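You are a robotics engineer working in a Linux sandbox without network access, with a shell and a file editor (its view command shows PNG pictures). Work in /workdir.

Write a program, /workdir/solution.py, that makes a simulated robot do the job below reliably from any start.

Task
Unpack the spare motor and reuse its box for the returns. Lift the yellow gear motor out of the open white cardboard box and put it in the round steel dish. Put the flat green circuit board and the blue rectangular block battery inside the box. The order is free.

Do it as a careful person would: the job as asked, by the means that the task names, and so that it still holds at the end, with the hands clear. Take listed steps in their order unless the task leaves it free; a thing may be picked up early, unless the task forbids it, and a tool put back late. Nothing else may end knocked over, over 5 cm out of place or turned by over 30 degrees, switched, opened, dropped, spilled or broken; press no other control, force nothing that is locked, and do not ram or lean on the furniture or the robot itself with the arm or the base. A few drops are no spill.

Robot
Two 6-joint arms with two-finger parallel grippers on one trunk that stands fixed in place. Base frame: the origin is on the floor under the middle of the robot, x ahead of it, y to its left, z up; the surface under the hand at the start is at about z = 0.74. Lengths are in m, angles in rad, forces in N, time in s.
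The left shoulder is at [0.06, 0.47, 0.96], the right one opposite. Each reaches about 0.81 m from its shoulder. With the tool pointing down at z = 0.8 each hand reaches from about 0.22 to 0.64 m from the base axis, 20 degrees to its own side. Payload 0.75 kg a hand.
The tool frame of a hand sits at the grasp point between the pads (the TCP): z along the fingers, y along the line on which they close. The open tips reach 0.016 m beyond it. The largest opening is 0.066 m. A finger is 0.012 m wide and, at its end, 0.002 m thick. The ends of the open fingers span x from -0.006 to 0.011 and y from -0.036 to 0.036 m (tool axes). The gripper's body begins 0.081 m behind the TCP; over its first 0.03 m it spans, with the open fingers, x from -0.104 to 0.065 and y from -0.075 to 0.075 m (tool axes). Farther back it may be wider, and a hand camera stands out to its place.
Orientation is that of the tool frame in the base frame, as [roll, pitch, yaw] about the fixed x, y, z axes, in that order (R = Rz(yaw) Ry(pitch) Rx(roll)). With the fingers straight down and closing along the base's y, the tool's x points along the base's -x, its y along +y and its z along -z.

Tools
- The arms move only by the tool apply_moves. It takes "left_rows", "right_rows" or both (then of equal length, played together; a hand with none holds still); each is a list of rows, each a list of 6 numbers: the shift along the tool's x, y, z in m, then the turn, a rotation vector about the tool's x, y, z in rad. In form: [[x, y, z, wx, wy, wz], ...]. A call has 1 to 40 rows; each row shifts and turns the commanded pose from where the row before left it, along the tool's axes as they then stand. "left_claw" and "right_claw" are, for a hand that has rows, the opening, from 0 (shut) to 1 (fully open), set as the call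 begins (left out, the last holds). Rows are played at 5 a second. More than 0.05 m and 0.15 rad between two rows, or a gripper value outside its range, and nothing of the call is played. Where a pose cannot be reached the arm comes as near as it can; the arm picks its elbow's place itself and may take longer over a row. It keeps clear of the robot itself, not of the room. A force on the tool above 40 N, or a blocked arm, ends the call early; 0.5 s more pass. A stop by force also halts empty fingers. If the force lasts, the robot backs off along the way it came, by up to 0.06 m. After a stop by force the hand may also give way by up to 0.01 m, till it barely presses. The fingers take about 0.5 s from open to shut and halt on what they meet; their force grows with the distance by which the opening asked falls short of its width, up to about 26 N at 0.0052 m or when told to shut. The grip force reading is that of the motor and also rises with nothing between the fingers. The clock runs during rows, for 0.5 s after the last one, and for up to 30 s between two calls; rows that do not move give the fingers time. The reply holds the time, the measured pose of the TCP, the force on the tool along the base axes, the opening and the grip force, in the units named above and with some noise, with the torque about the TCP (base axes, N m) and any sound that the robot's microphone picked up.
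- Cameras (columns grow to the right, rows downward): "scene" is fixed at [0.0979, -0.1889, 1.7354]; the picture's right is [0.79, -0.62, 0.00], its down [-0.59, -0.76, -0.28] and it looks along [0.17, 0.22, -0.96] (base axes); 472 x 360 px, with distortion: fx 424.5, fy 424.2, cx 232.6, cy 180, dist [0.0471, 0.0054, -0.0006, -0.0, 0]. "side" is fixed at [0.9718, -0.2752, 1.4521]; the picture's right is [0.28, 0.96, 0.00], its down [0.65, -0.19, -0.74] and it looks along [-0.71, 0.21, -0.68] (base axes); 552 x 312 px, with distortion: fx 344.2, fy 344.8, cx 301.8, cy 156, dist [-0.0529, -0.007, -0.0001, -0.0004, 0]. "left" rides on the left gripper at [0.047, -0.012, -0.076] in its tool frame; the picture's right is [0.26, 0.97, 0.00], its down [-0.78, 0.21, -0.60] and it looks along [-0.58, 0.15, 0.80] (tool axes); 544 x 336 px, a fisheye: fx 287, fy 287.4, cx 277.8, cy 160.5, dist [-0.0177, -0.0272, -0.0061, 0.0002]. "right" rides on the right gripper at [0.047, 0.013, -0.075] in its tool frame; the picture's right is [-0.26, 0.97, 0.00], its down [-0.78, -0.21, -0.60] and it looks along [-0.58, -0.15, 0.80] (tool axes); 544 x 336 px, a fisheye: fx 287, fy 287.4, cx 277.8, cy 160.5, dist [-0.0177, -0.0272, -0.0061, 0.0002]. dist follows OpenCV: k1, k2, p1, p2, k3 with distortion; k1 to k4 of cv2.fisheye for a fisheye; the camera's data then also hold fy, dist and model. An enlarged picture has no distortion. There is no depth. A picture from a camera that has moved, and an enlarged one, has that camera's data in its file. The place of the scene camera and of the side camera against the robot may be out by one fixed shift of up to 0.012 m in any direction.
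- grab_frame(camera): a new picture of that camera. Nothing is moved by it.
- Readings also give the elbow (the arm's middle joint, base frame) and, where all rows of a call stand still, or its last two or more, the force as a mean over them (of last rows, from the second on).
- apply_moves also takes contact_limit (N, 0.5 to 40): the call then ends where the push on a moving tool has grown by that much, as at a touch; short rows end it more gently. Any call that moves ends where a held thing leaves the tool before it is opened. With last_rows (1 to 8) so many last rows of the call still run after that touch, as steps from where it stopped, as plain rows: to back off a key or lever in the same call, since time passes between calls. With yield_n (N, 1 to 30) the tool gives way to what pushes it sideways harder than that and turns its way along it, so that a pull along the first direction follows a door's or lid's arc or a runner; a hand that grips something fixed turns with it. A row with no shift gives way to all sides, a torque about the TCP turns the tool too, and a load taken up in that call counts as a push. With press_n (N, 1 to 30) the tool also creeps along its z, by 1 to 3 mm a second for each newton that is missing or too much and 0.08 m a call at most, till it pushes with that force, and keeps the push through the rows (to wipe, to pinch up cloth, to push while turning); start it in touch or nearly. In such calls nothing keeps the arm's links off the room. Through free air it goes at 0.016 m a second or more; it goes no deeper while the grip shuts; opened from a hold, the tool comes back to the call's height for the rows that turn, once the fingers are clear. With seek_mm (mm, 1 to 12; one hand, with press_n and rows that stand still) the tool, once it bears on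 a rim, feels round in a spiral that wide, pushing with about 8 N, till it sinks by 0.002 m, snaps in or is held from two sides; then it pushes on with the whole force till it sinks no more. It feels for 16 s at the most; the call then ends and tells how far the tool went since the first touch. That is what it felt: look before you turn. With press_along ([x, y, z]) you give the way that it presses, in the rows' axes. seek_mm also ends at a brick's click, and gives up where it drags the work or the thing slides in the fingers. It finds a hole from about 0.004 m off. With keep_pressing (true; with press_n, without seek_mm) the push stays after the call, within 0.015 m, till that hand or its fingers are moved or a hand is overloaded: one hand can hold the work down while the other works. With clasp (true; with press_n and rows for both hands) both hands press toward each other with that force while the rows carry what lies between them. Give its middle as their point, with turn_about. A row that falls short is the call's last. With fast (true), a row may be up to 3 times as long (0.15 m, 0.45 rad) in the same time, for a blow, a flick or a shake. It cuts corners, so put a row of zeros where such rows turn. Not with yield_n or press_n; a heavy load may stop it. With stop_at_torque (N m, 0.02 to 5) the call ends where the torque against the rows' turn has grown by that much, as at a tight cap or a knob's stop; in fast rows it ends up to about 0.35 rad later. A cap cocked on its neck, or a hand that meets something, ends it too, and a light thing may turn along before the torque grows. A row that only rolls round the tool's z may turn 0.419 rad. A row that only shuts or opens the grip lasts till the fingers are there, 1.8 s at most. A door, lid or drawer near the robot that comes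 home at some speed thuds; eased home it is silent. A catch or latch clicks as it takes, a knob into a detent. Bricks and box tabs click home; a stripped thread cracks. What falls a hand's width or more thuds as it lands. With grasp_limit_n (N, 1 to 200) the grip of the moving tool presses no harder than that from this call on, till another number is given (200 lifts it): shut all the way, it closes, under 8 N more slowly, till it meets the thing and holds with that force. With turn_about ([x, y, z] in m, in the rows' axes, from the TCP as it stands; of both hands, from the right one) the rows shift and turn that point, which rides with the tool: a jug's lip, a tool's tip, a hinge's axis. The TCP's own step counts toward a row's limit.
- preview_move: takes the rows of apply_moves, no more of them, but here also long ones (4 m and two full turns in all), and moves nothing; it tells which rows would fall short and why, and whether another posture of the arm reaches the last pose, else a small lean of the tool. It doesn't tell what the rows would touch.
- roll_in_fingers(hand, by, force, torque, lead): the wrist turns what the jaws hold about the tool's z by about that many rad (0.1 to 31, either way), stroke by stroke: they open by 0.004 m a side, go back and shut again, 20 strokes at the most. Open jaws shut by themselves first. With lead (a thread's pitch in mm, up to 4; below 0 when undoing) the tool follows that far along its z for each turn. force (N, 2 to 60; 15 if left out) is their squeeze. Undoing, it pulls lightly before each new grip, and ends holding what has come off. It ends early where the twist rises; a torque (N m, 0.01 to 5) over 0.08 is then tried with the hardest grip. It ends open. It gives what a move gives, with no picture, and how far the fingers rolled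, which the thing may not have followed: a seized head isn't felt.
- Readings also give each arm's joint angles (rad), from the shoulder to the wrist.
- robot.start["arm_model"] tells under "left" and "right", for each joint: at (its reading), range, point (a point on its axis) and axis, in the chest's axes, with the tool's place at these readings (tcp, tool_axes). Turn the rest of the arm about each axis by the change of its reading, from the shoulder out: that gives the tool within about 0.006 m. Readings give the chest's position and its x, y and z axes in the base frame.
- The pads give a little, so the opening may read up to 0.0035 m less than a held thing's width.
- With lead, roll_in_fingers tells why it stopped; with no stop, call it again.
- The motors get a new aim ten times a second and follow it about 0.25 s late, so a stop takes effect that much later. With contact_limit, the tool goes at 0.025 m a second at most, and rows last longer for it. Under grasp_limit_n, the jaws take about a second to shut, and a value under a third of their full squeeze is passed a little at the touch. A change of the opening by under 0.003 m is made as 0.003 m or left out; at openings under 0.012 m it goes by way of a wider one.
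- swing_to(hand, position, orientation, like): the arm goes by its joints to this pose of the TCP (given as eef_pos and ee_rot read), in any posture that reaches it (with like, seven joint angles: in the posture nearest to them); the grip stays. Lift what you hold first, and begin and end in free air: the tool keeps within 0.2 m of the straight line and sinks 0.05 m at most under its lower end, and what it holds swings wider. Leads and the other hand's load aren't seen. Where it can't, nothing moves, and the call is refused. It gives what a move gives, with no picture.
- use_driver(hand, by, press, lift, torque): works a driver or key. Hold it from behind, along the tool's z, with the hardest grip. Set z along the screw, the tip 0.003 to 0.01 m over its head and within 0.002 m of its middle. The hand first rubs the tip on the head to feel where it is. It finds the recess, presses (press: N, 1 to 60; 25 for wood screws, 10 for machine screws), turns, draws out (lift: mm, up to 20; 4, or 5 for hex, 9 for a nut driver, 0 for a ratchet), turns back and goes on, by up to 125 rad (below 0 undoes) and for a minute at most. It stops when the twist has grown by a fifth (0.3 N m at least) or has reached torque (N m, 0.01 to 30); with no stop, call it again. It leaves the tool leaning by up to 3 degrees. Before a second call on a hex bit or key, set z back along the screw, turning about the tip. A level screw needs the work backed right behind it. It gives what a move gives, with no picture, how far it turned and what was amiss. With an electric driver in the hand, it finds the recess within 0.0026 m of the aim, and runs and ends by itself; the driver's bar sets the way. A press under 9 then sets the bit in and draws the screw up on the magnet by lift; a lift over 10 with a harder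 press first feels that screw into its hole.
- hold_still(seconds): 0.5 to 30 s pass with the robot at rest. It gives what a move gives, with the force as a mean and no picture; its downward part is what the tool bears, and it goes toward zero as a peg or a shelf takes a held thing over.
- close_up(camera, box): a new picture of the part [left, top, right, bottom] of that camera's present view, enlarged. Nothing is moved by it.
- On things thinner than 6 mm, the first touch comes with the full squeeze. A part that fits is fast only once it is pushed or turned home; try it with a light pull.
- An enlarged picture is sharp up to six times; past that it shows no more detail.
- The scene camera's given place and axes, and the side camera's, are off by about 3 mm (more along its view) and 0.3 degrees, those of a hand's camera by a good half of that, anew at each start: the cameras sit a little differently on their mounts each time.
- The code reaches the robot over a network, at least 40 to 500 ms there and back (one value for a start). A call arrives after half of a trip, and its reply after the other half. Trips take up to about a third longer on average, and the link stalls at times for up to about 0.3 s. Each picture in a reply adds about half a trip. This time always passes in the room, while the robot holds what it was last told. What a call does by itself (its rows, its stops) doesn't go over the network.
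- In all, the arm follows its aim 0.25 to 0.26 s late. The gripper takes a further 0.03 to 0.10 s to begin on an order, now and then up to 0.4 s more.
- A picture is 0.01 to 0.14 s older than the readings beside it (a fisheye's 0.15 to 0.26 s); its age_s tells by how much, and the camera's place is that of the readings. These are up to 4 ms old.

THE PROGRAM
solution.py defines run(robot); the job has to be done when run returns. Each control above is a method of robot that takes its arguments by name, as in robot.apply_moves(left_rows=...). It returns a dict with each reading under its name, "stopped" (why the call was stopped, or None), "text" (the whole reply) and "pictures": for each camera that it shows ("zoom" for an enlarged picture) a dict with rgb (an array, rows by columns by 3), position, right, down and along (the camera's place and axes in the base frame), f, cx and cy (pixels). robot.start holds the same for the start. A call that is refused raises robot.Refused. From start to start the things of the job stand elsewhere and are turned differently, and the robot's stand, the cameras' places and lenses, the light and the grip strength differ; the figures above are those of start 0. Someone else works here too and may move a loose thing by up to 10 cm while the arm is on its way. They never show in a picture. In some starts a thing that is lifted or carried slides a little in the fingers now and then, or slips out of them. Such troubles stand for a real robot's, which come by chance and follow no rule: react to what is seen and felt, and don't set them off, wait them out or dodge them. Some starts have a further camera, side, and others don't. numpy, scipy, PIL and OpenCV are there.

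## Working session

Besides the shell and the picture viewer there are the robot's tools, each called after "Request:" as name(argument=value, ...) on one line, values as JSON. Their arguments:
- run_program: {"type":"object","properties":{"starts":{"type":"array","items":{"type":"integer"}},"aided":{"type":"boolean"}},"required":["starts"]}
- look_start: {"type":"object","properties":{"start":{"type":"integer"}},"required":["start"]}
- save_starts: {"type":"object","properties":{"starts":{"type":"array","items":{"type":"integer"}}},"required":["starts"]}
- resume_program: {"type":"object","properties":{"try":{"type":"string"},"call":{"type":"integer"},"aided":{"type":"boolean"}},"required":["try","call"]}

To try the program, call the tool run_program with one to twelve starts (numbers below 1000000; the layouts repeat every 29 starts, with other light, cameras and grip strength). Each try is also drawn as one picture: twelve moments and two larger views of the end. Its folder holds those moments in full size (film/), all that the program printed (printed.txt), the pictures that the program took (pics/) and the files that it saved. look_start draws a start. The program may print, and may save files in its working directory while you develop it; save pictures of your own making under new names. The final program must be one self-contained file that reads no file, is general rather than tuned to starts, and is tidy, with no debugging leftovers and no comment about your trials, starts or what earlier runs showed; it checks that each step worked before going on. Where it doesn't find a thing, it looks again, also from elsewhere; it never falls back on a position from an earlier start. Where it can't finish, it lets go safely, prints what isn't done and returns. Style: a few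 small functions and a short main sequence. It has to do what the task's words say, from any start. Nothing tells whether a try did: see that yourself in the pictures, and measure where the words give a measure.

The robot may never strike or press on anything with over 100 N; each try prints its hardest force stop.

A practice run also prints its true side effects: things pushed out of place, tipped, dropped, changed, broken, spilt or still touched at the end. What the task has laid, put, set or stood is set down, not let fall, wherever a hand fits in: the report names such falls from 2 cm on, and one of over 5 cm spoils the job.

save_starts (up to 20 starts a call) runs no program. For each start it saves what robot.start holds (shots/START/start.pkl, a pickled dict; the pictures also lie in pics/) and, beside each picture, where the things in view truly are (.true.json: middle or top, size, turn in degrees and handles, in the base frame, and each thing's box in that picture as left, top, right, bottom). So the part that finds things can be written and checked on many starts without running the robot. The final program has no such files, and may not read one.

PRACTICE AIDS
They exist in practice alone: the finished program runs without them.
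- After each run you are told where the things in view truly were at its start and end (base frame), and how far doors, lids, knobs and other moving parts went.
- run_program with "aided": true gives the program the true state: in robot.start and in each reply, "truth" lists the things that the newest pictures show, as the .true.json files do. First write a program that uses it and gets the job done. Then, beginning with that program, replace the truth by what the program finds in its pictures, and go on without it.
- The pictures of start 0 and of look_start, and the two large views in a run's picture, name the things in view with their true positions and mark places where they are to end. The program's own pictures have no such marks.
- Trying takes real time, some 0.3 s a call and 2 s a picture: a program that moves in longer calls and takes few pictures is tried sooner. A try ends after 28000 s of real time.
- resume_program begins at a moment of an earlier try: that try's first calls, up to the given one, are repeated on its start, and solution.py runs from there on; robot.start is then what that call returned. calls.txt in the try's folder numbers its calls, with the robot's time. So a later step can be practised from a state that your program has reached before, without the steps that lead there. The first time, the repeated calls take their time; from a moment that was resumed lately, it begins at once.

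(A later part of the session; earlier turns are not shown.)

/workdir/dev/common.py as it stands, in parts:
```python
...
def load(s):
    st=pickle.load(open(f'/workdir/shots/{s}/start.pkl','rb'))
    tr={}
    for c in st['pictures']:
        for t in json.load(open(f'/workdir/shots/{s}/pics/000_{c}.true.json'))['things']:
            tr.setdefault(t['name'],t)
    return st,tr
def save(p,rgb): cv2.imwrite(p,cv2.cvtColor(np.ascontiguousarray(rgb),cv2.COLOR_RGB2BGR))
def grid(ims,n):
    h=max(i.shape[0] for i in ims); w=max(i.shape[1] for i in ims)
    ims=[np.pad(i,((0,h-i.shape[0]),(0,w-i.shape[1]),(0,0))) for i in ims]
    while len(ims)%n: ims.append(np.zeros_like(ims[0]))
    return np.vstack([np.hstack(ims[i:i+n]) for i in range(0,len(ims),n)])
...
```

Request:
run_program(starts=[0], aided=true)

```text
start 0: the program ran to its end; ended at 452 s after 294 calls; force stops 0; side effects: none; picture: runs/010_start0/film.png
truly, at the start (base frame, m): gear motor middle [0.383, -0.118, 0.766], turned 173.0 degrees; parts dish top [0.278, 0.113, 0.754], turned -13.0 degrees; blinker kit board middle [0.621, -0.073, 0.746], turned -120.0 degrees; spares box middle [0.385, -0.12, 0.788], turned 173.0 degrees; block battery middle [0.303, -0.242, 0.764], turned 82.0 degrees; steel parts dish middle [0.278, 0.113, 0.761], turned -13.0 degrees; foam pad middle [0.385, -0.12, 0.748], turned 173.0 degrees; red probe middle [0.478, -0.215, 0.745], turned -90.0 degrees; black probe middle [0.52, -0.215, 0.745], turned -90.0 degrees; green rechargeable cell middle [0.496, -0.1, 0.748], turned -90.0 degrees; soldering iron middle [0.506, 0.136, 0.78], turned -90.0 degrees; orange rechargeable cell middle [0.511, -0.1, 0.748], turned -90.0 degrees; black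 test lead plug middle [0.56, -0.38, 0.779], turned -90.0 degrees; red test lead middle [0.49, -0.394, 0.746]; blue rechargeable cell middle [0.526, -0.1, 0.748], turned -90.0 degrees; black test lead middle [0.552, -0.328, 0.746]
truly, at the end (base frame, m): gear motor middle [0.276, 0.11, 0.766], turned -126.0 degrees; parts dish top [0.278, 0.113, 0.754], turned -13.0 degrees; blinker kit board middle [0.221, -0.125, 0.746], turned -112.0 degrees; spares box middle [0.385, -0.12, 0.788], turned 173.0 degrees; block battery middle [0.31, -0.246, 0.764], turned 79.0 degrees; spares box lid middle [0.33, -0.5, 0.744], turned -90.0 degrees; microfibre cloth middle [0.339, 0.658, 0.761], its own corners [[0.384, 0.761, 0.743], [0.42, 0.645, 0.743], [0.289, 0.528, 0.743], [0.339, 0.717, 0.804]], 28% lying open; nail brush middle [0.5, 0.52, 0.757], turned -80.0 degrees; supply lead plug middle [0.513, 0.369, 0.768], turned -90.0 degrees; red test lead middle [0.49, -0.394, 0.746]; LED lamp board middle [0.505, 0.35, 0.749], turned -90.0 degrees; red test lead plug middle [0.56, -0.41, 0.779], turned -90.0 degrees; black test lead plug middle [0.56, -0.38, 0.779], turned -90.0 degrees
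truly, parts that move: voltage dial turns from 0 (shut) to 270 (open) degrees: 0 at the start, 0 to 0 on the way, 0 at the end; heat dial turns from 0 (shut) to 270 (open) degrees: 0 at the start, 0 to 0 on the way, 0 at the end; motor axle turns from 0 (shut) to 360 (open) degrees: -0 at the start, -0 to -0 on the way, -0 at the end; fan rotor turns from 0 (shut) to 360 (open) degrees: 0 at the start, 0 to 0 on the way, 0 at the end; meter dial turns from 0 (shut) to 270 (open) degrees: 0 at the start, 0 to 0 on the way, 0 at the end
Trouble: the circuit board slipped out of the fingers
Trouble: the box isn't where it was
Trouble: the box isn't where it was
Trouble: the circuit board slipped out of the fingers
Trouble: the box isn't where it was
Trouble: the box isn't where it was
Trouble: the circuit board slipped out of the fingers
Trouble: the circuit board isn't where it was
Trouble: the circuit board isn't where it was
Trouble: the circuit board isn't where it was
Not done: the circuit board isn't in the box.
Not done: the battery isn't in the box.
```

```bash
cd /workdir/runs/010_start0; cut -c1-170 dbg.txt | head -190; tail -1 dbg.txt
```

```text
      1 left to [0.25 0.47 1.08] miss [ 0.4  1.9 -2.8 -0.9  0.1  0.2] [10.1, -0.6, 4.3] 0.0661 0.372
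      2 right to [ 0.25 -0.47  1.08] miss [ 2.4  1.   0.3  0.4 -0.1 -0.1] [11.3, 1.3, 6.8] 0.0661 0.372
   locate box [(np.float64(0.82), [0.385, -0.114], None), (np.float64(0.23), [0.761, -0.248], None), (np.float64(0.2), [0.734, 0.144], None)]
      err box [-0.3  5.5] 0 true [0.385, -0.12, 0.788] 173.0 0
   locate dish [(np.float64(0.65), [0.278, 0.121], None), (np.float64(0.2), [0.608, -0.379], None), (np.float64(0.18), [0.317, 0.574], None)]
   locate motor [(np.float64(0.76), [0.387, -0.105], 'box'), (np.float64(0.38), [0.599, 0.136], None)]
      err motor [ 2.7 -0.8] 3 true [0.383, -0.118, 0.766] 173.0 0
   locate circuit board [(np.float64(0.94), [0.621, -0.066], None), (np.float64(0.46), [0.61, 0.063], None)]
      err circuit board [-0.1  7.4] 0 true [0.621, -0.073, 0.746] -120.0 0
   locate battery [(np.float64(0.9), [0.304, -0.238], None), (np.float64(0.56), [0.307, -0.235], None), (np.float64(0.46), [0.306, -0.234], None)]
      err battery [0.9 4.4] 3 true [0.303, -0.242, 0.764] 82.0 0
      11 left to [0.3  0.3  0.95] miss [-3.7  1.7  1.7 -0.   0.1 -0.5] [-8.0, 6.7, -1.2] 0.0661 0.35
   look 12 left True [-5.7  2.2  1.5 -3.4  0.5  2.7]
      13 left to [0.33 0.14 0.93] miss [ 2.8 -0.3 -0.8  0.  -0.3  0.6] [-8.3, 11.5, -4.0] 0.0661 0.469
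   look 14 left True [-0.8 -0.6 -2.7  0.1  0.2 -0. ]
      15 left to [0.4  0.17 0.93] miss [-1.  -1.8  1.   0.2 -0.2 -0.7] [-11.6, 10.1, -2.3] 0.0661 0.495
   look 16 left True [ 0.6  0.7  0.2 -0.1 -0.1 -0. ]
      17 left to [0.25 0.47 1.08] miss [ 2.2 -1.4 -3.9 -0.4  0.5  0.3] [5.0, -1.7, -2.2] 0.0661 0.376
      18 right to [ 0.3  -0.3   0.95] miss [-5.8 -4.3  0.7 -0.5  0.2  0. ] [-9.2, -7.8, -1.4] 0.0661 0.35
   look 19 right True [ 0.7  6.  -1.6 -0.8 -1.2  2.1]
      20 right to [ 0.33 -0.14  0.93] miss [ 2.6 -0.4  0.3  0.2 -0.6 -0.3] [-9.2, -13.0, -2.3] 0.0661 0.456
   look 21 right True [ 1.4 -1.2  1.1  0.   0.1 -0. ]
      22 right to [ 0.4  -0.17  0.93] miss [-2.   3.2  0.1 -0.   0.1  0.9] [-13.9, -11.7, -3.3] 0.0661 0.481
   look 23 right True [-0.   0.3 -0.2 -0.  -0.1  0. ]
      24 right to [ 0.25 -0.47  1.08] miss [ 1.2  2.7 -6.9  0.8  1.4 -0.4] [3.3, 1.2, -7.0] 0.0661 0.372
ways motor [(np.float64(33.1), 'left', False), (np.float64(2.6), 'right', False), (np.float64(2.0), 'right', False)]
      25 right to [ 0.385 -0.131  0.905] miss [ 1.7 -5.5  5.6 -0.7 -1.3 -0. ] [-11.8, -12.6, -1.6] 0.0661 0.488
   look 26 right True [-0.1 -0.3 -0.1  0.  -0.  -0. ]
   rim box 0.61 [-0.2  0.1 -0.1]
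      err box [-0.5  5.6] 0 true [0.385, -0.12, 0.788] 173.0 0
   locate motor [(np.float64(0.62), [0.386, -0.099], 'box')]
      err motor [1.9 4.7] 0 true [0.383, -0.118, 0.766] 173.0 0
  grasp 0.0 [-0.002 -0.     0.021]
      27 right to [ 0.383 -0.126  0.882] miss [ 1.1 -0.6  1.  -0.3  0.1  0.4] [-11.0, -11.7, 1.3] 0.0661 0.484
   look 28 right True [ 0.1  0.  -0.1 -0.   0.  -0. ]
   rim box 0.57 [ 0.1  0.3 -0.3]
      err box [-0.4  5.8] 0 true [0.385, -0.12, 0.788] 173.0 0
   locate motor [(np.float64(0.66), [0.386, -0.1], 'box')]
      err motor [2.2 3.8] 2 true [0.383, -0.118, 0.766] 173.0 0
  grasp 0.0 [-0.002 -0.     0.021]
      30 right to [ 0.385 -0.112  0.878] miss [-0.2  0.1 -0.3  0.  -0.2  0. ] [-13.8, -15.6, -1.0] 0.0371 0.495
      31 right to [ 0.385 -0.112  0.867] miss [ 1.4  2.3  4.1  0.3 -0.4  0. ] [1.8, 3.0, 5.7] 0.0371 0.492
      32 right to [ 0.385 -0.112  0.856] miss [-0.6  1.6  0.7  0.2  0.2  0.2] [0.8, 2.6, 5.4] 0.0371 0.49
      33 right to [ 0.385 -0.112  0.845] miss [-0.1 -0.3 -0.9  0.1 -0.2  0.3] [2.5, 3.2, 6.4] 0.0371 0.488
      34 right to [ 0.385 -0.112  0.834] miss [-0.3 -0.2 -0.8 -0.3  0.2 -0.1] [1.0, -0.2, 5.4] 0.0371 0.486
      35 right to [ 0.385 -0.112  0.823] miss [ 0.7  0.8  1.7 -0.2  0.  -0.1] [2.2, 2.6, 6.5] 0.0371 0.484
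      36 right to [ 0.385 -0.112  0.812] miss [ 0.1  0.3 -0.7 -0.1  0.1 -0. ] [1.9, 2.6, 5.9] 0.0371 0.483
      37 right to [ 0.385 -0.112  0.801] miss [-0.7 -0.4 -0.1  0.4 -0.3  0.1] [3.4, 3.4, 5.5] 0.0371 0.482
      38 right to [ 0.385 -0.112  0.79 ] miss [-1.8 -1.8 -1.7 -0.2  0.2 -0.2] [-4.7, -4.8, 4.8] 0.0371 0.481
      39 right to [ 0.385 -0.112  0.779] miss [-1.8 -1.4 -1.6 -0.4  0.3 -0.2] [-9.3, -8.7, 5.2] 0.0371 0.48
      40 right to [ 0.385 -0.112  0.775] miss [-0.3 -0.2 -0.2 -0.1  0.1  0. ] [-10.0, -9.5, 5.2] 0.0371 0.48
  gripped motor 0.0268
      42 right to [ 0.386 -0.112  0.799] miss [ -4.8  -5.6 -21.8  -1.7   1.7  -0.1] [-0.9, -0.5, -10.4] 0.0268 0.482
      43 right to [ 0.386 -0.112  0.799] miss [ 0.3 -0.5  0.3 -0.   0.1 -0.1] [-1.6, -0.7, -9.6] 0.0268 0.482
      44 right to [ 0.386 -0.112  0.826] miss [ 1.3 -0.4  0.1 -0.  -0.1  0. ] [-1.0, -0.7, -9.4] 0.0268 0.485
      45 right to [ 0.386 -0.112  0.852] miss [ 0.1 -0.6 -0.2  0.2 -0.2  0. ] [-0.7, -1.8, -8.2] 0.0268 0.489
      46 right to [ 0.386 -0.112  0.879] miss [ 0.2 -0.2 -0.8  0.   0.1 -0.1] [-0.1, -0.7, -9.1] 0.0268 0.495
      47 right to [ 0.386 -0.112  0.905] miss [ 0.3 -0.4  0.5  0.   0.2 -0.1] [0.4, -1.2, -9.9] 0.0268 0.502
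  deliver motor 1.9 ideal 0.0 left
      48 right to [0.271 0.078 0.905] miss [ 2.4  1.1 22.3  1.4 -1.9  0.1] [0.5, -1.3, 2.6] 0.0268 0.553
      49 right to [0.271 0.078 0.905] miss [-1.3  2.3  4.3  0.6 -0.4  0. ] [1.5, 4.3, 5.8] 0.0268 0.553
   look 50 right True [-0.2 -0.2 -1.8 -0.2  0.   0.1]
   rim dish 0.34 [ 0.5 -1.9 -1.5]
      err dish [0.3 6.3] -3 true [0.278, 0.113, 0.761] -13.0 0
      51 right to [0.279 0.093 0.826] miss [-3.6 -3.2 -5.5 -1.   0.5  0.6] [-9.2, -21.7, 1.4] 0.0268 0.555
   look 52 right True [ 0.5 -0.1 -0.  -0.1 -0.1 -0. ]
   rim dish 0.44 [ 0.8 -1.1 -1.4]
      err dish [1.1 5.1] -4 true [0.278, 0.113, 0.761] -13.0 0
      53 right to [0.268 0.101 0.816] miss [ 2.5 -0.8  0.3 -0.  -0.2 -0.1] [-8.7, -22.7, 2.1] 0.0268 0.558
      54 right to [0.269 0.103 0.804] miss [-0.4  0.3  0.6 -0.1 -0.1 -0.1] [-7.6, -23.0, 3.5] 0.0268 0.56
      55 right to [0.27  0.106 0.793] miss [-1.8  0.6  0.1  0.5  0.2 -0.1] [-7.7, -19.3, 4.2] 0.0268 0.562
      56 right to [0.272 0.108 0.781] miss [-0.3  1.1 -0.3  0.1  0.1 -0.1] [-8.0, -20.1, 3.0] 0.0268 0.564
      57 right to [0.273 0.111 0.769] miss [ 0.7  3.2 10.2  0.7 -0.3  0.5] [-9.9, -24.4, 11.2] 0.0268 0.567
      58 right to [0.273 0.111 0.769] miss [ 1.6  4.5  9.4  0.9 -0.3 -0.3] [-4.2, -8.1, 15.6] 0.027 0.567
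      60 right to [0.275 0.115 0.804] miss [ -0.4  -5.2 -24.1  -1.6   0.7  -0. ] [-0.1, 2.7, 1.2] 0.038 0.57
      61 right to [0.275 0.115 0.804] miss [ -0.   -7.5 -24.1  -2.3   0.5  -0. ] [5.9, 11.8, -8.0] 0.038 0.57
      62 right to [0.275 0.115 0.804] miss [-0.2 -1.7 -0.6 -0.5  0.1 -0.1] [2.3, 3.7, -9.4] 0.038 0.57
      63 right to [0.272 0.11  0.829] miss [ 1.6  4.2  5.2  1.1 -0.4  0. ] [10.0, 27.5, -4.2] 0.038 0.566
      64 right to [0.268 0.104 0.855] miss [-0.9  0.5  0.2  0.  -0.  -0. ] [10.7, 26.4, -4.5] 0.038 0.563
      65 right to [0.265 0.098 0.88 ] miss [-0.1 -0.5  0.4  0.  -0.  -0.2] [9.4, 25.1, -2.5] 0.038 0.561
      66 right to [0.262 0.093 0.905] miss [ 0.5 -0.9 -1.4 -0.3  0.1 -0. ] [8.0, 21.1, -3.0] 0.038 0.56
      67 right to [0.274 0.073 0.905] miss [-2.6 -0.   1.7  0.   0.2  0.3] [11.2, 28.5, 0.2] 0.038 0.55
   look 68 right True [-0.4 -0.1  0.3  0.1  0.1  0.1]
   rim dish 0.51 [-1.9  3.1 -0.4]
      err dish [-0.8  8.2] -5 true [0.278, 0.113, 0.761] -13.0 0
   inside motor 0.93
      69 right to [ 0.25 -0.47  1.08] miss [-2.4 -5.7 -5.7  3.   0.6 -0.1] [0.8, 1.5, -8.8] 0.038 0.372
   locate box [(np.float64(0.81), [0.385, -0.114], None), (np.float64(0.23), [0.761, -0.248], None), (np.float64(0.2), [0.734, 0.144], None)]
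      err box [-0.3  5.5] 0 true [0.385, -0.12, 0.788] 173.0 0
   locate dish [(np.float64(0.6), [0.278, 0.119], None), (np.float64(0.2), [0.608, -0.379], None), (np.float64(0.2), [0.121, -0.344], None)]
   locate circuit board [(np.float64(0.94), [0.621, -0.066], None), (np.float64(0.46), [0.61, 0.063], None)]
      err circuit board [-0.1  7.4] 0 true [0.621, -0.073, 0.746] -120.0 0
   locate battery [(np.float64(0.9), [0.304, -0.238], None), (np.float64(0.57), [0.307, -0.233], None), (np.float64(0.45), [0.306, -0.237], None)]
      err battery [0.9 4.4] 3 true [0.303, -0.242, 0.764] 82.0 0
ways circuit board [(np.float64(69.0), 'left', True), (np.float64(9.4), 'right', False), (np.float64(26.9), 'right', False), (np.float64(12.3), 'right', True)]
      78 right to [ 0.557 -0.171  0.896] miss [ 0.9 -2.9  6.  -0.7 -0.6  0. ] [-15.0, -6.3, 1.3] 0.038 0.488
   look 79 right True [ 0.9 -1.5  2.2  0.1 -0.1 -0.3]
   locate circuit board [(np.float64(0.89), [0.621, -0.066], None)]
      err circuit board [-0.2  6.7] 0 true [0.621, -0.073, 0.746] -120.0 0
  grasp 4.3 [-0.0092  0.0001  0.0203]
      80 right to [ 0.597 -0.106  0.786] miss [ 1.7  0.3  0.5 -0.1 -0.  -0.3] [-20.8, -11.5, 4.8] 0.038 0.544
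   look 81 right True [ 0.4 -0.   0.3 -0.  -0.1  0. ]
   locate circuit board [(np.float64(0.76), [0.621, -0.066], None)]
      err circuit board [-0.2  7.2] 0 true [0.621, -0.073, 0.746] -120.0 0
  grasp 4.3 [-0.0092  0.0002  0.0203]
      83 right to [ 0.608 -0.087  0.782] miss [ 1.3 -0.7  0.2 -0.  -0.2 -0.2] [-25.1, -13.6, 5.2] 0.065 0.562
      84 right to [ 0.611 -0.082  0.773] miss [ 1.  -0.5 -1.1  0.1 -0.   0.2] [-25.9, -13.6, 5.2] 0.065 0.568
      85 right to [ 0.615 -0.076  0.764] miss [ 0.3  0.1  1.6  0.1 -0.   0.2] [-24.6, -14.2, 6.4] 0.065 0.574
      86 right to [ 0.616 -0.074  0.76 ] miss [-1.1  0.7 -0.9 -0.1  0.1 -0.2] [-25.3, -15.0, 7.7] 0.065 0.577
  gripped circuit board 0.049
      88 right to [ 0.616 -0.071  0.785] miss [ -4.5  -3.  -24.9  -0.7   1.2   0. ] [26.6, 15.1, -9.2] 0.049 0.576
      89 right to [ 0.616 -0.071  0.785] miss [ -5.3  -2.9 -10.8  -0.8   1.8   0. ] [-1.7, -0.5, -8.8] 0.049 0.576
      90 right to [ 0.616 -0.071  0.785] miss [ 2.6 -0.   4.6  0.1 -0.5 -0.3] [26.0, 14.0, -7.9] 0.049 0.576
  call 91 stopped in row 2 (right hand): the held thing left the tool; the commanded pose is now the measured one ['stopped in row 2 (right hand): the held thing left the
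TROUBLE 91 the circuit board slipped out of the fingers
      92 right to [ 0.604 -0.087  0.842] miss [ -4.3  -2.6 -24.3  -1.    1.7  -0.1] [-1.5, -1.0, -9.6] 0.0 0.56
      93 right to [ 0.604 -0.087  0.842] miss [-0.4 -0.3  1.2  0.   0.  -0. ] [0.4, 0.2, -7.8] 0.0 0.56
      94 right to [ 0.597 -0.1    0.863] miss [ 2.8  2.7  5.9  0.6 -0.7  0.2] [24.3, 14.5, -4.8] 0.0 0.549
      95 right to [ 0.589 -0.113  0.884] miss [ 1.2  0.8  1.2  0.2 -0.2 -0.4] [22.0, 11.7, -4.6] 0.0 0.538
      96 right to [ 0.581 -0.126  0.905] miss [-0.4 -0.   0.8 -0.2 -0.4  0.3] [21.0, 11.3, -3.5] 0.0 0.529
      97 right to [ 0.25 -0.47  1.08] miss [-3.4 -4.6  4.5  1.4 -0.7 -0.1] [8.0, 1.0, 0.4] 0.0 0.371
   locate box [(np.float64(0.81), [0.385, -0.114], None), (np.float64(0.23), [0.761, -0.248], None), (np.float64(0.2), [0.734, 0.144], None)]
      err box [-0.3  5.5] 0 true [0.385, -0.12, 0.788] 173.0 0
   locate dish [(np.float64(0.6), [0.278, 0.121], None), (np.float64(0.23), [0.737, -0.008], None), (np.float64(0.19), [0.608, -0.379], None)]
   locate circuit board [(np.float64(0.95), [0.604, -0.087], None), (np.float64(0.46), [0.613, 0.065], None)]
      err circuit board [0.  7.7] 0 true [0.604, -0.095, 0.746] -129.0 0
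   locate battery [(np.float64(0.9), [0.304, -0.238], None), (np.float64(0.57), [0.307, -0.233], None), (np.float64(0.45), [0.306, -0.238], None)]
      err battery [0.9 4.5] 3 true [0.303, -0.242, 0.764] 82.0 0
ways circuit board [(np.float64(75.5), 'left', True), (np.float64(8.5), 'right', False), (np.float64(19.3), 'right', False), (np.float64(11.7), 'right', True)]
      106 right to [ 0.548 -0.158  0.898] miss [-1.3 -3.5  4.6 -0.8 -0.1 -0.3] [-16.7, -9.3, 0.2] 0.0 0.497
   look 107 right True [-0.4  0.1 -0.   0.   0.   0. ]
   locate circuit board [(np.float64(0.89), [0.604, -0.087], None)]
      err circuit board [0.5 7.6] 0 true [0.604, -0.095, 0.746] -129.0 0
  grasp 3.2 [ 0.0017 -0.0003  0.0204]
      108 right to [ 0.586 -0.111  0.787] miss [ 0.4 -0.   0.8 -0.  -0.2  0.4] [-19.7, -11.3, 5.2] 0.0 0.541
   look 109 right True [ 0.3 -0.1  0.3 -0.  -0.  -0. ]
   locate circuit board [(np.float64(0.71), [0.604, -0.087], None)]
      err circuit board [-0.2  7.9] 1 true [0.604, -0.095, 0.746] -129.0 0
  grasp 3.5 [ 0.0033 -0.0003  0.0204]
      111 right to [ 0.598 -0.095  0.784] miss [ 2.2  1.6  1.1  0.2 -0.6 -0.5] [-23.5, -14.5, 4.5] 0.0655 0.56
      112 right to [ 0.601 -0.091  0.775] miss [-0.3 -0.  -0.4 -0.   0.2  0.4] [-24.9, -15.0, 4.5] 0.0655 0.565
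      113 right to [ 0.605 -0.086  0.764] miss [-0.9 -0.9  0.   0.1  0.1 -0.1] [-23.2, -14.3, 6.5] 0.0655 0.57
      114 right to [ 0.606 -0.085  0.76 ] miss [ 1.9  0.5 -0.2 -0.  -0.1 -0.2] [-26.0, -15.2, 6.1] 0.0655 0.573
  gripped circuit board 0.049
      116 right to [ 0.608 -0.084  0.785] miss [ -3.6  -2.  -24.1  -0.7   1.1   0.1] [27.6, 16.0, -8.4] 0.049 0.574
      117 right to [ 0.608 -0.084  0.785] miss [-3.5 -2.4 -8.9 -0.9  1.1 -0. ] [5.1, 1.7, -8.9] 0.049 0.574
      118 right to [ 0.598 -0.097  0.815] miss [-0.3  3.6  5.6  0.5 -0.4  0.2] [26.4, 15.7, -6.5] 0.049 0.559
      119 right to [ 0.587 -0.11   0.845] miss [ 0.4  0.1  0.8  0.4 -0.1  0.2] [12.9, 8.2, -7.5] 0.049 0.546
      120 right to [ 0.577 -0.123  0.875] miss [ 2.  -0.7  2.1 -0.2 -0.3 -0.1] [21.9, 13.0, -5.0] 0.049 0.535
      121 right to [ 0.567 -0.136  0.905] miss [-0.6  1.   0.6  0.3 -0.  -0.1] [21.3, 12.2, -4.0] 0.049 0.526
  deliver circuit board 8.1 ideal 0.1 right
  relay 0.5 [ 0.398 -0.29   0.21   0.    -0.001]
      122 right to [ 0.322 -0.306  0.905] miss [ 2.2 -0.9  9.2  0.6 -1.1  0.2] [12.5, 8.4, -4.5] 0.049 0.245
   look 123 right True [-0.7 -0.5 -1.5 -0.2  0.1  0. ]
      124 right to [ 0.373 -0.295  0.81 ] miss [-2.6 -0.1  5.6  0.2 -0.7  0. ] [-10.3, -4.4, 4.3] 0.049 0.264
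   look 125 right True [-0.7 -0.5 -0.7 -0.1  0.1  0.1]
      126 right to [ 0.374 -0.295  0.81 ] miss [ 0.1 -0.6 -0.   0.1 -0.2 -0. ] [-10.7, -5.0, 4.3] 0.049 0.264
      127 right to [ 0.38  -0.294  0.799] miss [-0.1  0.5  0.3 -0.1  0.1  0. ] [-10.6, -4.5, 6.2] 0.049 0.269
      128 right to [ 0.386 -0.293  0.787] miss [0.4 0.2 0.3 0.2 0.1 0.1] [-9.2, -4.6, 7.7] 0.049 0.275
      129 right to [ 0.392 -0.292  0.776] miss [-0.5  0.5 -0.2  0.   0.3  0.2] [-8.6, -5.8, 7.8] 0.049 0.281
      130 right to [ 0.399 -0.29   0.764] miss [ 0.   0.6 -0.5  0.2  0.2 -0.1] [-9.1, -5.4, 7.8] 0.049 0.288
      131 right to [ 0.401 -0.29   0.76 ] miss [ 1.2 -0.4  0.6 -0.  -0.4 -0.2] [-9.0, -5.6, 7.3] 0.049 0.29
      133 right to [ 0.402 -0.29   0.786] miss [ -2.5  -3.7 -11.9  -1.2   1.1  -0.1] [5.2, 3.5, -8.0] 0.065 0.289
      134 right to [ 0.402 -0.29   0.786] miss [ 1.5  0.1  1.  -0.1 -0.2  0. ] [8.4, 6.0, -8.9] 0.065 0.289
      135 right to [ 0.386 -0.294  0.816] miss [ 0.2  1.9  1.3  0.8 -0.2  0.1] [11.9, 4.9, -8.4] 0.065 0.275
      136 right to [ 0.369 -0.297  0.846] miss [ 1.7  0.2  0.8  0.1 -0.2  0.3] [13.2, 5.4, -8.1] 0.065 0.264
      137 right to [ 0.353 -0.3    0.875] miss [ 0.3  0.4  0.8 -0.1 -0.1 -0.4] [11.7, 6.5, -6.6] 0.065 0.258
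      138 right to [ 0.336 -0.304  0.905] miss [-0.4 -0.5  0.6  0.3 -0.1 -0.1] [11.4, 7.5, -5.2] 0.065 0.256
      139 right to [ 0.25 -0.47  1.08] miss [-3.7 -1.7  0.3  0.7 -0.1  0.3] [-2.7, 1.5, -8.9] 0.065 0.37
   locate box [(np.float64(0.81), [0.385, -0.114], None), (np.float64(0.23), [0.761, -0.248], None), (np.float64(0.2), [0.734, 0.144], None)]
      err box [-0.3  5.5] 0 true [0.385, -0.12, 0.788] 173.0 0
   locate dish [(np.float64(0.61), [0.278, 0.119], None), (np.float64(0.24), [0.742, 0.001], None), (np.float64(0.2), [0.608, -0.379], None)]
   locate circuit board [(np.float64(0.93), [0.398, -0.292], None), (np.float64(0.46), [0.613, 0.065], None)]
      err circuit board [1.6 5.3] 1 true [0.396, -0.297, 0.746] -170.0 0
   locate battery [(np.float64(0.9), [0.304, -0.238], None), (np.float64(0.57), [0.307, -0.233], None), (np.float64(0.46), [0.306, -0.23], None)]
      err battery [0.9 4.4] 3 true [0.303, -0.242, 0.764] 82.0 0
ways circuit board [(np.float64(147.7), 'left', True), (np.float64(0.1), 'right', False), (np.float64(1.1), 'right', False), (np.float64(10.1), 'right', True)]
      148 right to [ 0.385 -0.294  0.905] miss [-1.1 -3.2  2.4 -0.5  0.1 -0.3] [-11.6, -6.1, 1.7] 0.065 0.393
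   look 149 right True [ 0.3 -0.1  0.5  0.  -0.  -0. ]
   locate circuit board [(np.float64(0.89), [0.398, -0.292], None)]
      err circuit board [1.7 5.3] 1 true [0.396, -0.297, 0.746] -170.0 0
  grasp 0.0 [0.002 0.    0.018]
      150 right to [ 0.385 -0.294  0.795] miss [ 7.3  3.2  4.3  0.1 -0.7  0. ] [2.6, 0.3, 6.6] 0.065 0.368
   look 151 right True [ 0.4 -0.1 -0.3  0.   0.1  0. ]
   locate circuit board [(np.float64(0.95), [0.398, -0.292], None)]
      err circuit board [1.5 5.2] 0 true [0.396, -0.297, 0.746] -170.0 0
  grasp 0.0 [ 0.002 -0.     0.018]
      153 right to [ 0.4   -0.291  0.793] miss [-4.4 -0.4 -2.7 -0.1  0.   0.2] [-13.4, -4.7, 2.3] 0.065 0.382
      154 right to [ 0.4   -0.291  0.793] miss [ 0.1 -0.2  0.2 -0.2  0.1  0.2] [-13.7, -5.3, 3.1] 0.065 0.382
      155 right to [ 0.4   -0.291  0.783] miss [ 1.   1.5  1.9  0.4 -0.  -0.2] [-2.1, -0.3, 6.8] 0.065 0.381
real time 750 calls 295
```

View /workdir/runs/010_start0/film.png

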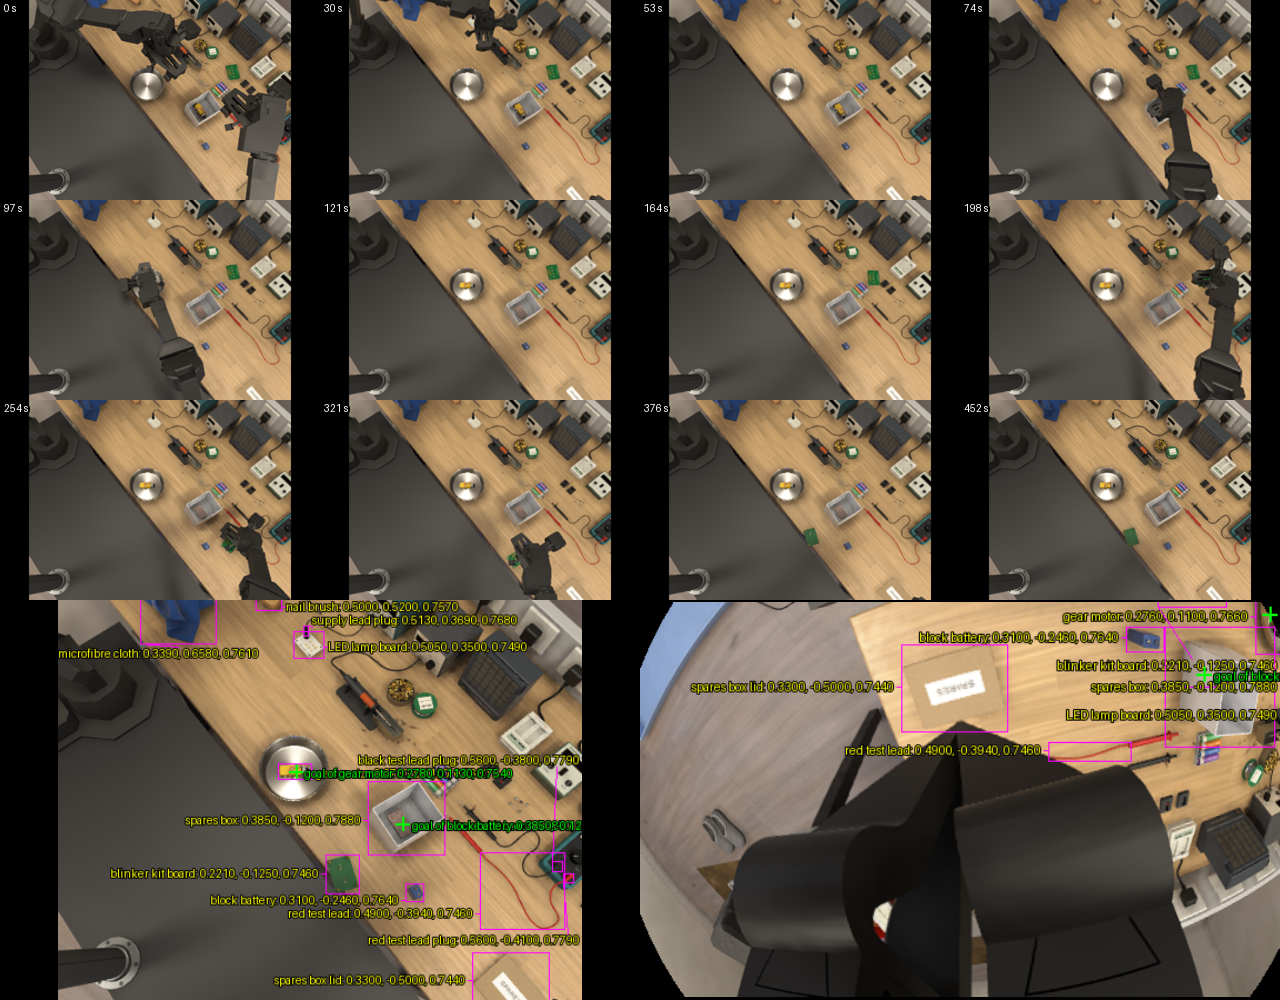

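```bash
cd /workdir/runs/010_start0; sed -n '191,$p' dbg.txt | grep -v "locate box\|locate dish\|locate battery\|err battery\|err box" | sed 's/np.float64//g' | awk '/ to \[/{l=$0; next} {if(l){print l; l=""}; print}' | cut -c1-150 | head -90
```

```text
      158 right to [ 0.4   -0.291  0.758] miss [ 0.4 -0.6 -0.2 -0.1  0.   0.1] [3.4, 1.5, 6.2] 0.065 0.38
  gripped circuit board 0.049
      166 right to [ 0.4   -0.292  0.905] miss [ 0.1 -0.6 -0.6  0.   0.1 -0.3] [-0.2, 1.1, -9.9] 0.049 0.406
  deliver circuit board 0.1 ideal 0.1 right
      168 right to [ 0.384 -0.12   0.906] miss [ 0.3  0.3  1.2 -0.1 -0.   0. ] [-6.5, -7.1, 1.7] 0.049 0.5
   look 169 right True [-0.5  0.  -0.1  0.  -0.1 -0.1]
   rim box 0.3 [-0.4 -0.8  0. ]
      170 right to [ 0.383 -0.122  0.883] miss [ 0.6  2.7  3.8  0.2 -0.3  0.1] [2.2, 2.6, 6.0] 0.049 0.492
   look 171 right True [-0.1 -0.2  0.2 -0.   0.   0. ]
   rim box 0.26 [ 0.  -0.5  0.3]
TROUBLE 171 the box isn't where it was
      172 right to [ 0.22  -0.329  0.905] miss [-0.   0.4 -7.  -0.3  0.5  0.4] [11.2, 10.4, -3.7] 0.049 0.253
  deliver circuit board 0.1 ideal 0.1 right
      181 right to [ 0.384 -0.12   0.906] miss [-0.3 -6.4  4.8  0.2 -0.  -0.4] [-12.4, -14.7, -2.9] 0.049 0.5
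   look 182 right True [ 0.1  0.7  0.  -0.   0.   0. ]
   rim box 0.31 [-0.1  1.3  0.1]
      183 right to [ 0.384 -0.12   0.883] miss [ 2.   2.7  3.5  0.1 -0.3  0.1] [0.9, 0.5, 5.7] 0.049 0.494
   look 184 right True [-0.  -0.4 -0.1  0.  -0.   0. ]
   rim box 0.27 [-0.  -0.6 -0.1]
TROUBLE 184 the box isn't where it was
      185 right to [ 0.22  -0.329  0.905] miss [ 0.7  2.2 -5.5 -0.3  0.6  0.4] [9.6, 9.9, -4.3] 0.049 0.253
  deliver circuit board 0.1 ideal 0.1 right
  call 194 stopped in row 8 (right hand): the held thing left the tool; the commanded pose is now the measured one ['heard: thud', 'stopped in row 8 (
TROUBLE 194 the circuit board slipped out of the fingers
      195 right to [ 0.25 -0.47  1.08] miss [ 0.1  0.6 -6.2  0.9  0.9  0.1] [3.3, 0.5, -9.0] 0.0 0.37
   locate circuit board [((0.92), [0.249, -0.253], None), ((0.46), [0.613, 0.065], None)]
      err circuit board [0.7 4. ] 0 true [0.248, -0.257, 0.746] 173.0 0
ways circuit board [((41.3), 'left', True), ((0.6), 'right', False), ((0.2), 'right', False), ((10.1), 'right', True)]
      204 right to [ 0.238 -0.252  0.905] miss [ 1.5 -5.8  4.3 -0.6 -1.  -0.2] [-7.1, -9.5, 0.4] 0.0 0.313
   look 205 right True [-0.2 -0.  -0.5 -0.   0.   0. ]
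   locate circuit board [((0.84), [0.249, -0.253], None)]
      err circuit board [0.9 4.1] 0 true [0.248, -0.257, 0.746] 173.0 0
  grasp 0.1 [-0.0022  0.      0.0181]
      206 right to [ 0.237 -0.251  0.795] miss [ 5.8  4.9  4.2  0.4 -0.9 -0.1] [2.0, 1.3, 7.6] 0.0 0.279
   look 207 right True [ 0.2 -0.3 -0.4 -0.  -0.   0. ]
   locate circuit board [((0.69), [0.248, -0.252], None)]
      err circuit board [-0.   5.1] 2 true [0.248, -0.257, 0.746] 173.0 0
  grasp 0.1 [-0.0022  0.      0.0181]
      214 right to [ 0.25  -0.252  0.758] miss [ 0.6  0.1  0.3 -0.1  0.   0.1] [4.0, 2.0, 7.8] 0.0653 0.286
  gripped circuit board 0.0491
      222 right to [ 0.252 -0.252  0.905] miss [ 0.2 -0.9  0.4  0.1 -0.1 -0. ] [0.2, -1.3, -11.0] 0.0491 0.321
  deliver circuit board 0.1 ideal 0.1 right
      224 right to [ 0.384 -0.12   0.906] miss [ 0.6 -0.2  1.  -0.   0.1 -0. ] [-9.9, -10.2, 0.1] 0.0491 0.501
   look 225 right True [-0.2  0.4  0.6 -0.   0.  -0.1]
   rim box 0.3 [-0.3  0.2  0.1]
      226 right to [ 0.384 -0.121  0.883] miss [ 1.4  2.3  3.4  0.3 -0.2 -0. ] [2.3, 2.4, 6.2] 0.0491 0.494
   look 227 right True [ 0.1 -0.1  0.2  0.1 -0.   0. ]
   rim box 0.25 [-0.1 -0.   0. ]
TROUBLE 227 the box isn't where it was
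      228 right to [ 0.22  -0.329  0.905] miss [ 0.4  0.2 -4.7 -0.2  0.3  0.7] [10.0, 10.4, -3.3] 0.049 0.253
  deliver circuit board 0.1 ideal 0.1 right
      237 right to [ 0.384 -0.12   0.906] miss [ 0.6 -6.4  1.7 -0.2 -0.3 -1. ] [-12.9, -14.4, -3.0] 0.049 0.501
   look 238 right True [-0.2 -0.1  0.  -0.1 -0.  -0. ]
   rim box 0.29 [-0.6 -0.2 -0. ]
TROUBLE 238 the box isn't where it was
  call 239 stopped in row 8 (right hand): the held thing left the tool; the commanded pose is now the measured one ['heard: thud', 'stopped in row 8 (
TROUBLE 239 the circuit board slipped out of the fingers
      240 right to [ 0.25 -0.47  1.08] miss [ 0.7 -0.3 -6.7  0.6  0.9  0. ] [3.5, 1.2, -9.3] 0.0 0.37
   locate circuit board [((0.76), [0.219, -0.122], None), ((0.46), [0.613, 0.065], None)]
      err circuit board [-1.6  3.5] 1 true [0.221, -0.125, 0.746] -112.0 174
ways circuit board [((16.5), 'left', False), ((11.7), 'left', False), ((13.4), 'left', True), ((5.8), 'right', False), ((14.2), 'right', False), ((10.
      249 right to [ 0.22  -0.125  0.906] miss [ 1.3 -4.2  4.7 -0.9 -0.8 -0.3] [-6.3, -13.6, -0.1] 0.0 0.412
   look 250 right True [-0.2 -0.2 -0.4  0.   0.1  0. ]
   locate circuit board [((0.71), [0.219, -0.122], None)]
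      err circuit board [-1.6  2.8] 3 true [0.221, -0.125, 0.746] -112.0 174
  grasp 5.7 [ 0.0034 -0.0002  0.0184]
      251 right to [ 0.217 -0.132  0.795] miss [ 2.8  6.4  3.   0.9 -0.6  0.6] [0.3, 3.7, 5.8] 0.0 0.378
   look 252 right True [ 0.3 -0.4 -0.4 -0.  -0.  -0. ]
   locate circuit board [((0.54), [0.221, -0.122], None)]
TROUBLE 252 the circuit board isn't where it was
      258 right to [ 0.25 -0.47  1.08] miss [-0.5 -3.3 -3.2  2.8  0.3  0.4] [-0.7, 0.6, -8.8] 0.0 0.37
   locate circuit board [((0.77), [0.219, -0.122], None), ((0.46), [0.61, 0.063], None)]
      err circuit board [-1.6  3.4] 1 true [0.221, -0.125, 0.746] -112.0 174
ways circuit board [((16.5), 'left', False), ((11.7), 'left', False), ((14.0), 'left', True), ((5.8), 'right', False), ((14.2), 'right', False), ((10.
      267 right to [ 0.219 -0.127  0.906] miss [ 4.8 -5.2 -0.6 -0.8 -0.8 -0.6] [-5.2, -13.0, 0.8] 0.0 0.407
   look 268 right True [-0.3  0.5  0.5 -0.   0.  -0. ]
   locate circuit board [((0.69), [0.22, -0.121], None)]
      err circuit board [-0.9  3.7] 3 true [0.221, -0.125, 0.746] -112.0 174
  grasp 5.7 [ 0.0032 -0.0003  0.0184]
      269 right to [ 0.217 -0.131  0.795] miss [ 1.5  5.7  4.7  0.6 -0.5 -0. ] [1.8, 2.4, 6.1] 0.0 0.378
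   look 270 right True [ 0.3 -0.4 -0.3  0.  -0.  -0. ]
   locate circuit board [((0.54), [0.22, -0.121], None)]
TROUBLE 270 the circuit board isn't where it was
      276 right to [ 0.25 -0.47  1.08] miss [ 0.6 -2.2  0.   2.2  0.1  0.2] [-1.5, 1.8, -8.4] 0.0 0.37
   locate circuit board [((0.77), [0.219, -0.122], None), ((0.46), [0.61, 0.063], None)]
      err circuit board [-1.6  3.4] 1 true [0.221, -0.125, 0.746] -112.0 174
ways circuit board [((16.5), 'left', False), ((11.7), 'left', False), ((14.0), 'left', True), ((5.8), 'right', False), ((14.2), 'right', False), ((10.
      285 right to [ 0.219 -0.127  0.906] miss [ 2.9 -4.6  1.  -0.8 -0.6 -0.3] [-5.5, -12.9, 1.8] 0.0 0.408
   look 286 right True [-0.3  0.3  0.   0.  -0.   0.1]
   locate circuit board [((0.71), [0.22, -0.122], None)]
```

```bash
cd /workdir/dev; cat > pics.py <<'E'
import sys,pickle,glob,cv2,numpy as np
from common import save,grid
L=pickle.load(open(glob.glob(f'../runs/{sys.argv[1]}')[0]+'/log.pkl','rb'))
ids=[int(a) for a in sys.argv[2:]]
ims=[]
for i in ids:
    p=list(L[i][2]['pictures'].values())[0]['rgb'].copy(); cv2.putText(p,str(i),(5,22),0,.7,(255,255,0),2); ims.append(p)
save('h.png',grid(ims,2 if len(ims)<5 else 3))
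E
python3 - <<'E'
import pickle
L=pickle.load(open('../runs/010_start0/log.pkl','rb'))
print([i for i,l in enumerate(L) if l[0]=='grab_frame'])
print([ (i,list(l[2].get('pictures',{}))) for i,l in enumerate(L) if l[0]=='apply_moves'][:3])
for i in range(86,93):
    o=L[i][2]; print(i,o['t'],o['right_grip_width'],o['right_finger_force'],o['right_eef_pos'],[ (t['centre'],t['yaw'],t['tilt']) for t in o['truth'] if 'blinker' in t['name']])
E
```

```text
[12, 14, 16, 19, 21, 23, 26, 28, 50, 52, 68, 79, 81, 107, 109, 123, 125, 149, 151, 169, 171, 182, 184, 205, 207, 225, 227, 238, 250, 252, 268, 270, 286, 288]
[(1, []), (2, []), (11, [])]
86 147.7 0.065 0.1 [0.6162, -0.0801, 0.761] [([0.621, -0.073, 0.746], -120.0, 0)]
87 149.3 0.049 25.5 [0.6176, -0.0783, 0.7621] [([0.621, -0.071, 0.747], -120.0, 0)]
88 150.3 0.049 25.6 [0.6131, -0.0813, 0.7622] [([0.616, -0.074, 0.747], -120.0, 1)]
89 151.4 0.049 26.4 [0.6122, -0.0812, 0.7764] [([0.615, -0.074, 0.761], -120.0, 2)]
90 152.4 0.049 25.7 [0.6201, -0.0784, 0.7918] [([0.624, -0.071, 0.777], -121.0, 1)]
91 154.5 0.0 20.1 [0.6056, -0.0935, 0.8184] [([0.604, -0.095, 0.746], -129.0, 0)]
92 155.5 0.0 20.5 [0.6012, -0.0961, 0.8191] [([0.604, -0.095, 0.746], -129.0, 0)]
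```

```bash
cd /workdir/dev; python3 pics.py '010_start0' 26 123 169 171 227 252; python3 - <<'E'
import pickle
L=pickle.load(open('../runs/010_start0/log.pkl','rb'))
for i in list(range(159,173))+list(range(181,186))+[194]+list(range(215,229))+[237,239]:
    o=L[i][2]
    if 't' in o: print(i,o['t'],o['right_grip_width'],o['right_finger_force'],o['right_eef_pos'],[ (t['centre'],t['yaw'],t['tilt']) for t in o['truth'] if 'blinker' in t['name']])
E
```

```text
159 256.4 0.049 25.8 [0.4003, -0.2974, 0.7571] [([0.397, -0.298, 0.746], -169.0, 0)]
160 257.5 0.049 25.6 [0.3937, -0.3006, 0.7659] [([0.389, -0.302, 0.755], -170.0, 2)]
161 258.5 0.049 26.2 [0.3995, -0.2976, 0.7823] [([0.396, -0.298, 0.771], -169.0, 0)]
162 259.5 0.049 25.9 [0.397, -0.2982, 0.8048] [([0.393, -0.299, 0.794], -169.0, 0)]
163 260.5 0.049 26.2 [0.3994, -0.2969, 0.8314] [([0.396, -0.298, 0.82], -169.0, 0)]
164 261.5 0.049 26.1 [0.3987, -0.2974, 0.8566] [([0.395, -0.298, 0.845], -170.0, 0)]
165 262.6 0.049 25.6 [0.3996, -0.2975, 0.8809] [([0.396, -0.298, 0.869], -170.0, 0)]
166 263.6 0.049 26.0 [0.3993, -0.2977, 0.905] [([0.396, -0.298, 0.894], -170.0, 0)]
167 267.1 0.049 25.8 [0.3866, -0.1267, 0.9236] [([0.387, -0.13, 0.911], -97.0, 2)]
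168 268.5 0.049 26.4 [0.3837, -0.126, 0.9078] [([0.384, -0.129, 0.896], -97.0, 2)]
170 271.0 0.049 26.2 [0.384, -0.1254, 0.8874] [([0.384, -0.129, 0.875], -97.0, 2)]
172 275.8 0.049 25.8 [0.2193, -0.3325, 0.8983] [([0.216, -0.333, 0.883], -180.0, 0)]
181 287.1 0.049 25.9 [0.3837, -0.1325, 0.9113] [([0.384, -0.136, 0.895], -98.0, 2)]
183 289.6 0.049 26.1 [0.3859, -0.1237, 0.8869] [([0.386, -0.127, 0.871], -97.0, 2)]
185 294.3 0.049 25.9 [0.22, -0.3309, 0.8999] [([0.217, -0.332, 0.884], 180.0, 0)]
194 305.2 0.0 18.7 [0.3157, -0.2108, 0.9076] [([0.248, -0.257, 0.746], 173.0, 0)]
215 337.3 0.0491 25.9 [0.2512, -0.2563, 0.7581] [([0.248, -0.257, 0.746], 173.0, 0)]
216 338.4 0.0491 26.3 [0.2466, -0.2609, 0.7726] [([0.243, -0.262, 0.76], 173.0, 2)]
217 339.4 0.0491 26.3 [0.2498, -0.2572, 0.7834] [([0.247, -0.258, 0.771], 173.0, 0)]
218 340.5 0.0491 26.1 [0.2491, -0.2578, 0.8071] [([0.246, -0.258, 0.795], 173.0, 0)]
219 341.5 0.0491 25.6 [0.2507, -0.2556, 0.8318] [([0.248, -0.256, 0.819], 173.0, 0)]
220 342.5 0.0491 26.1 [0.2515, -0.2563, 0.857] [([0.248, -0.257, 0.844], 173.0, 0)]
221 343.5 0.0491 25.9 [0.2514, -0.2564, 0.8815] [([0.249, -0.257, 0.869], 173.0, 0)]
222 344.8 0.0491 26.1 [0.2516, -0.2572, 0.9067] [([0.249, -0.257, 0.894], 173.0, 0)]
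223 348.9 0.0491 25.5 [0.3843, -0.1242, 0.921] [([0.384, -0.127, 0.908], -100.0, 1)]
224 350.2 0.0491 26.0 [0.3844, -0.1258, 0.9083] [([0.384, -0.129, 0.895], -99.0, 2)]
226 352.6 0.0491 25.8 [0.3852, -0.1245, 0.887] [([0.385, -0.128, 0.874], -99.0, 1)]
228 357.2 0.049 25.1 [0.2197, -0.3329, 0.9007] [([0.218, -0.334, 0.885], -180.0, 0)]
237 368.9 0.049 25.2 [0.3845, -0.1323, 0.9081] [([0.385, -0.135, 0.892], -98.0, 2)]
239 372.8 0.0 19.0 [0.2814, -0.254, 0.9009] [([0.221, -0.125, 0.746], -112.0, 174)]
```

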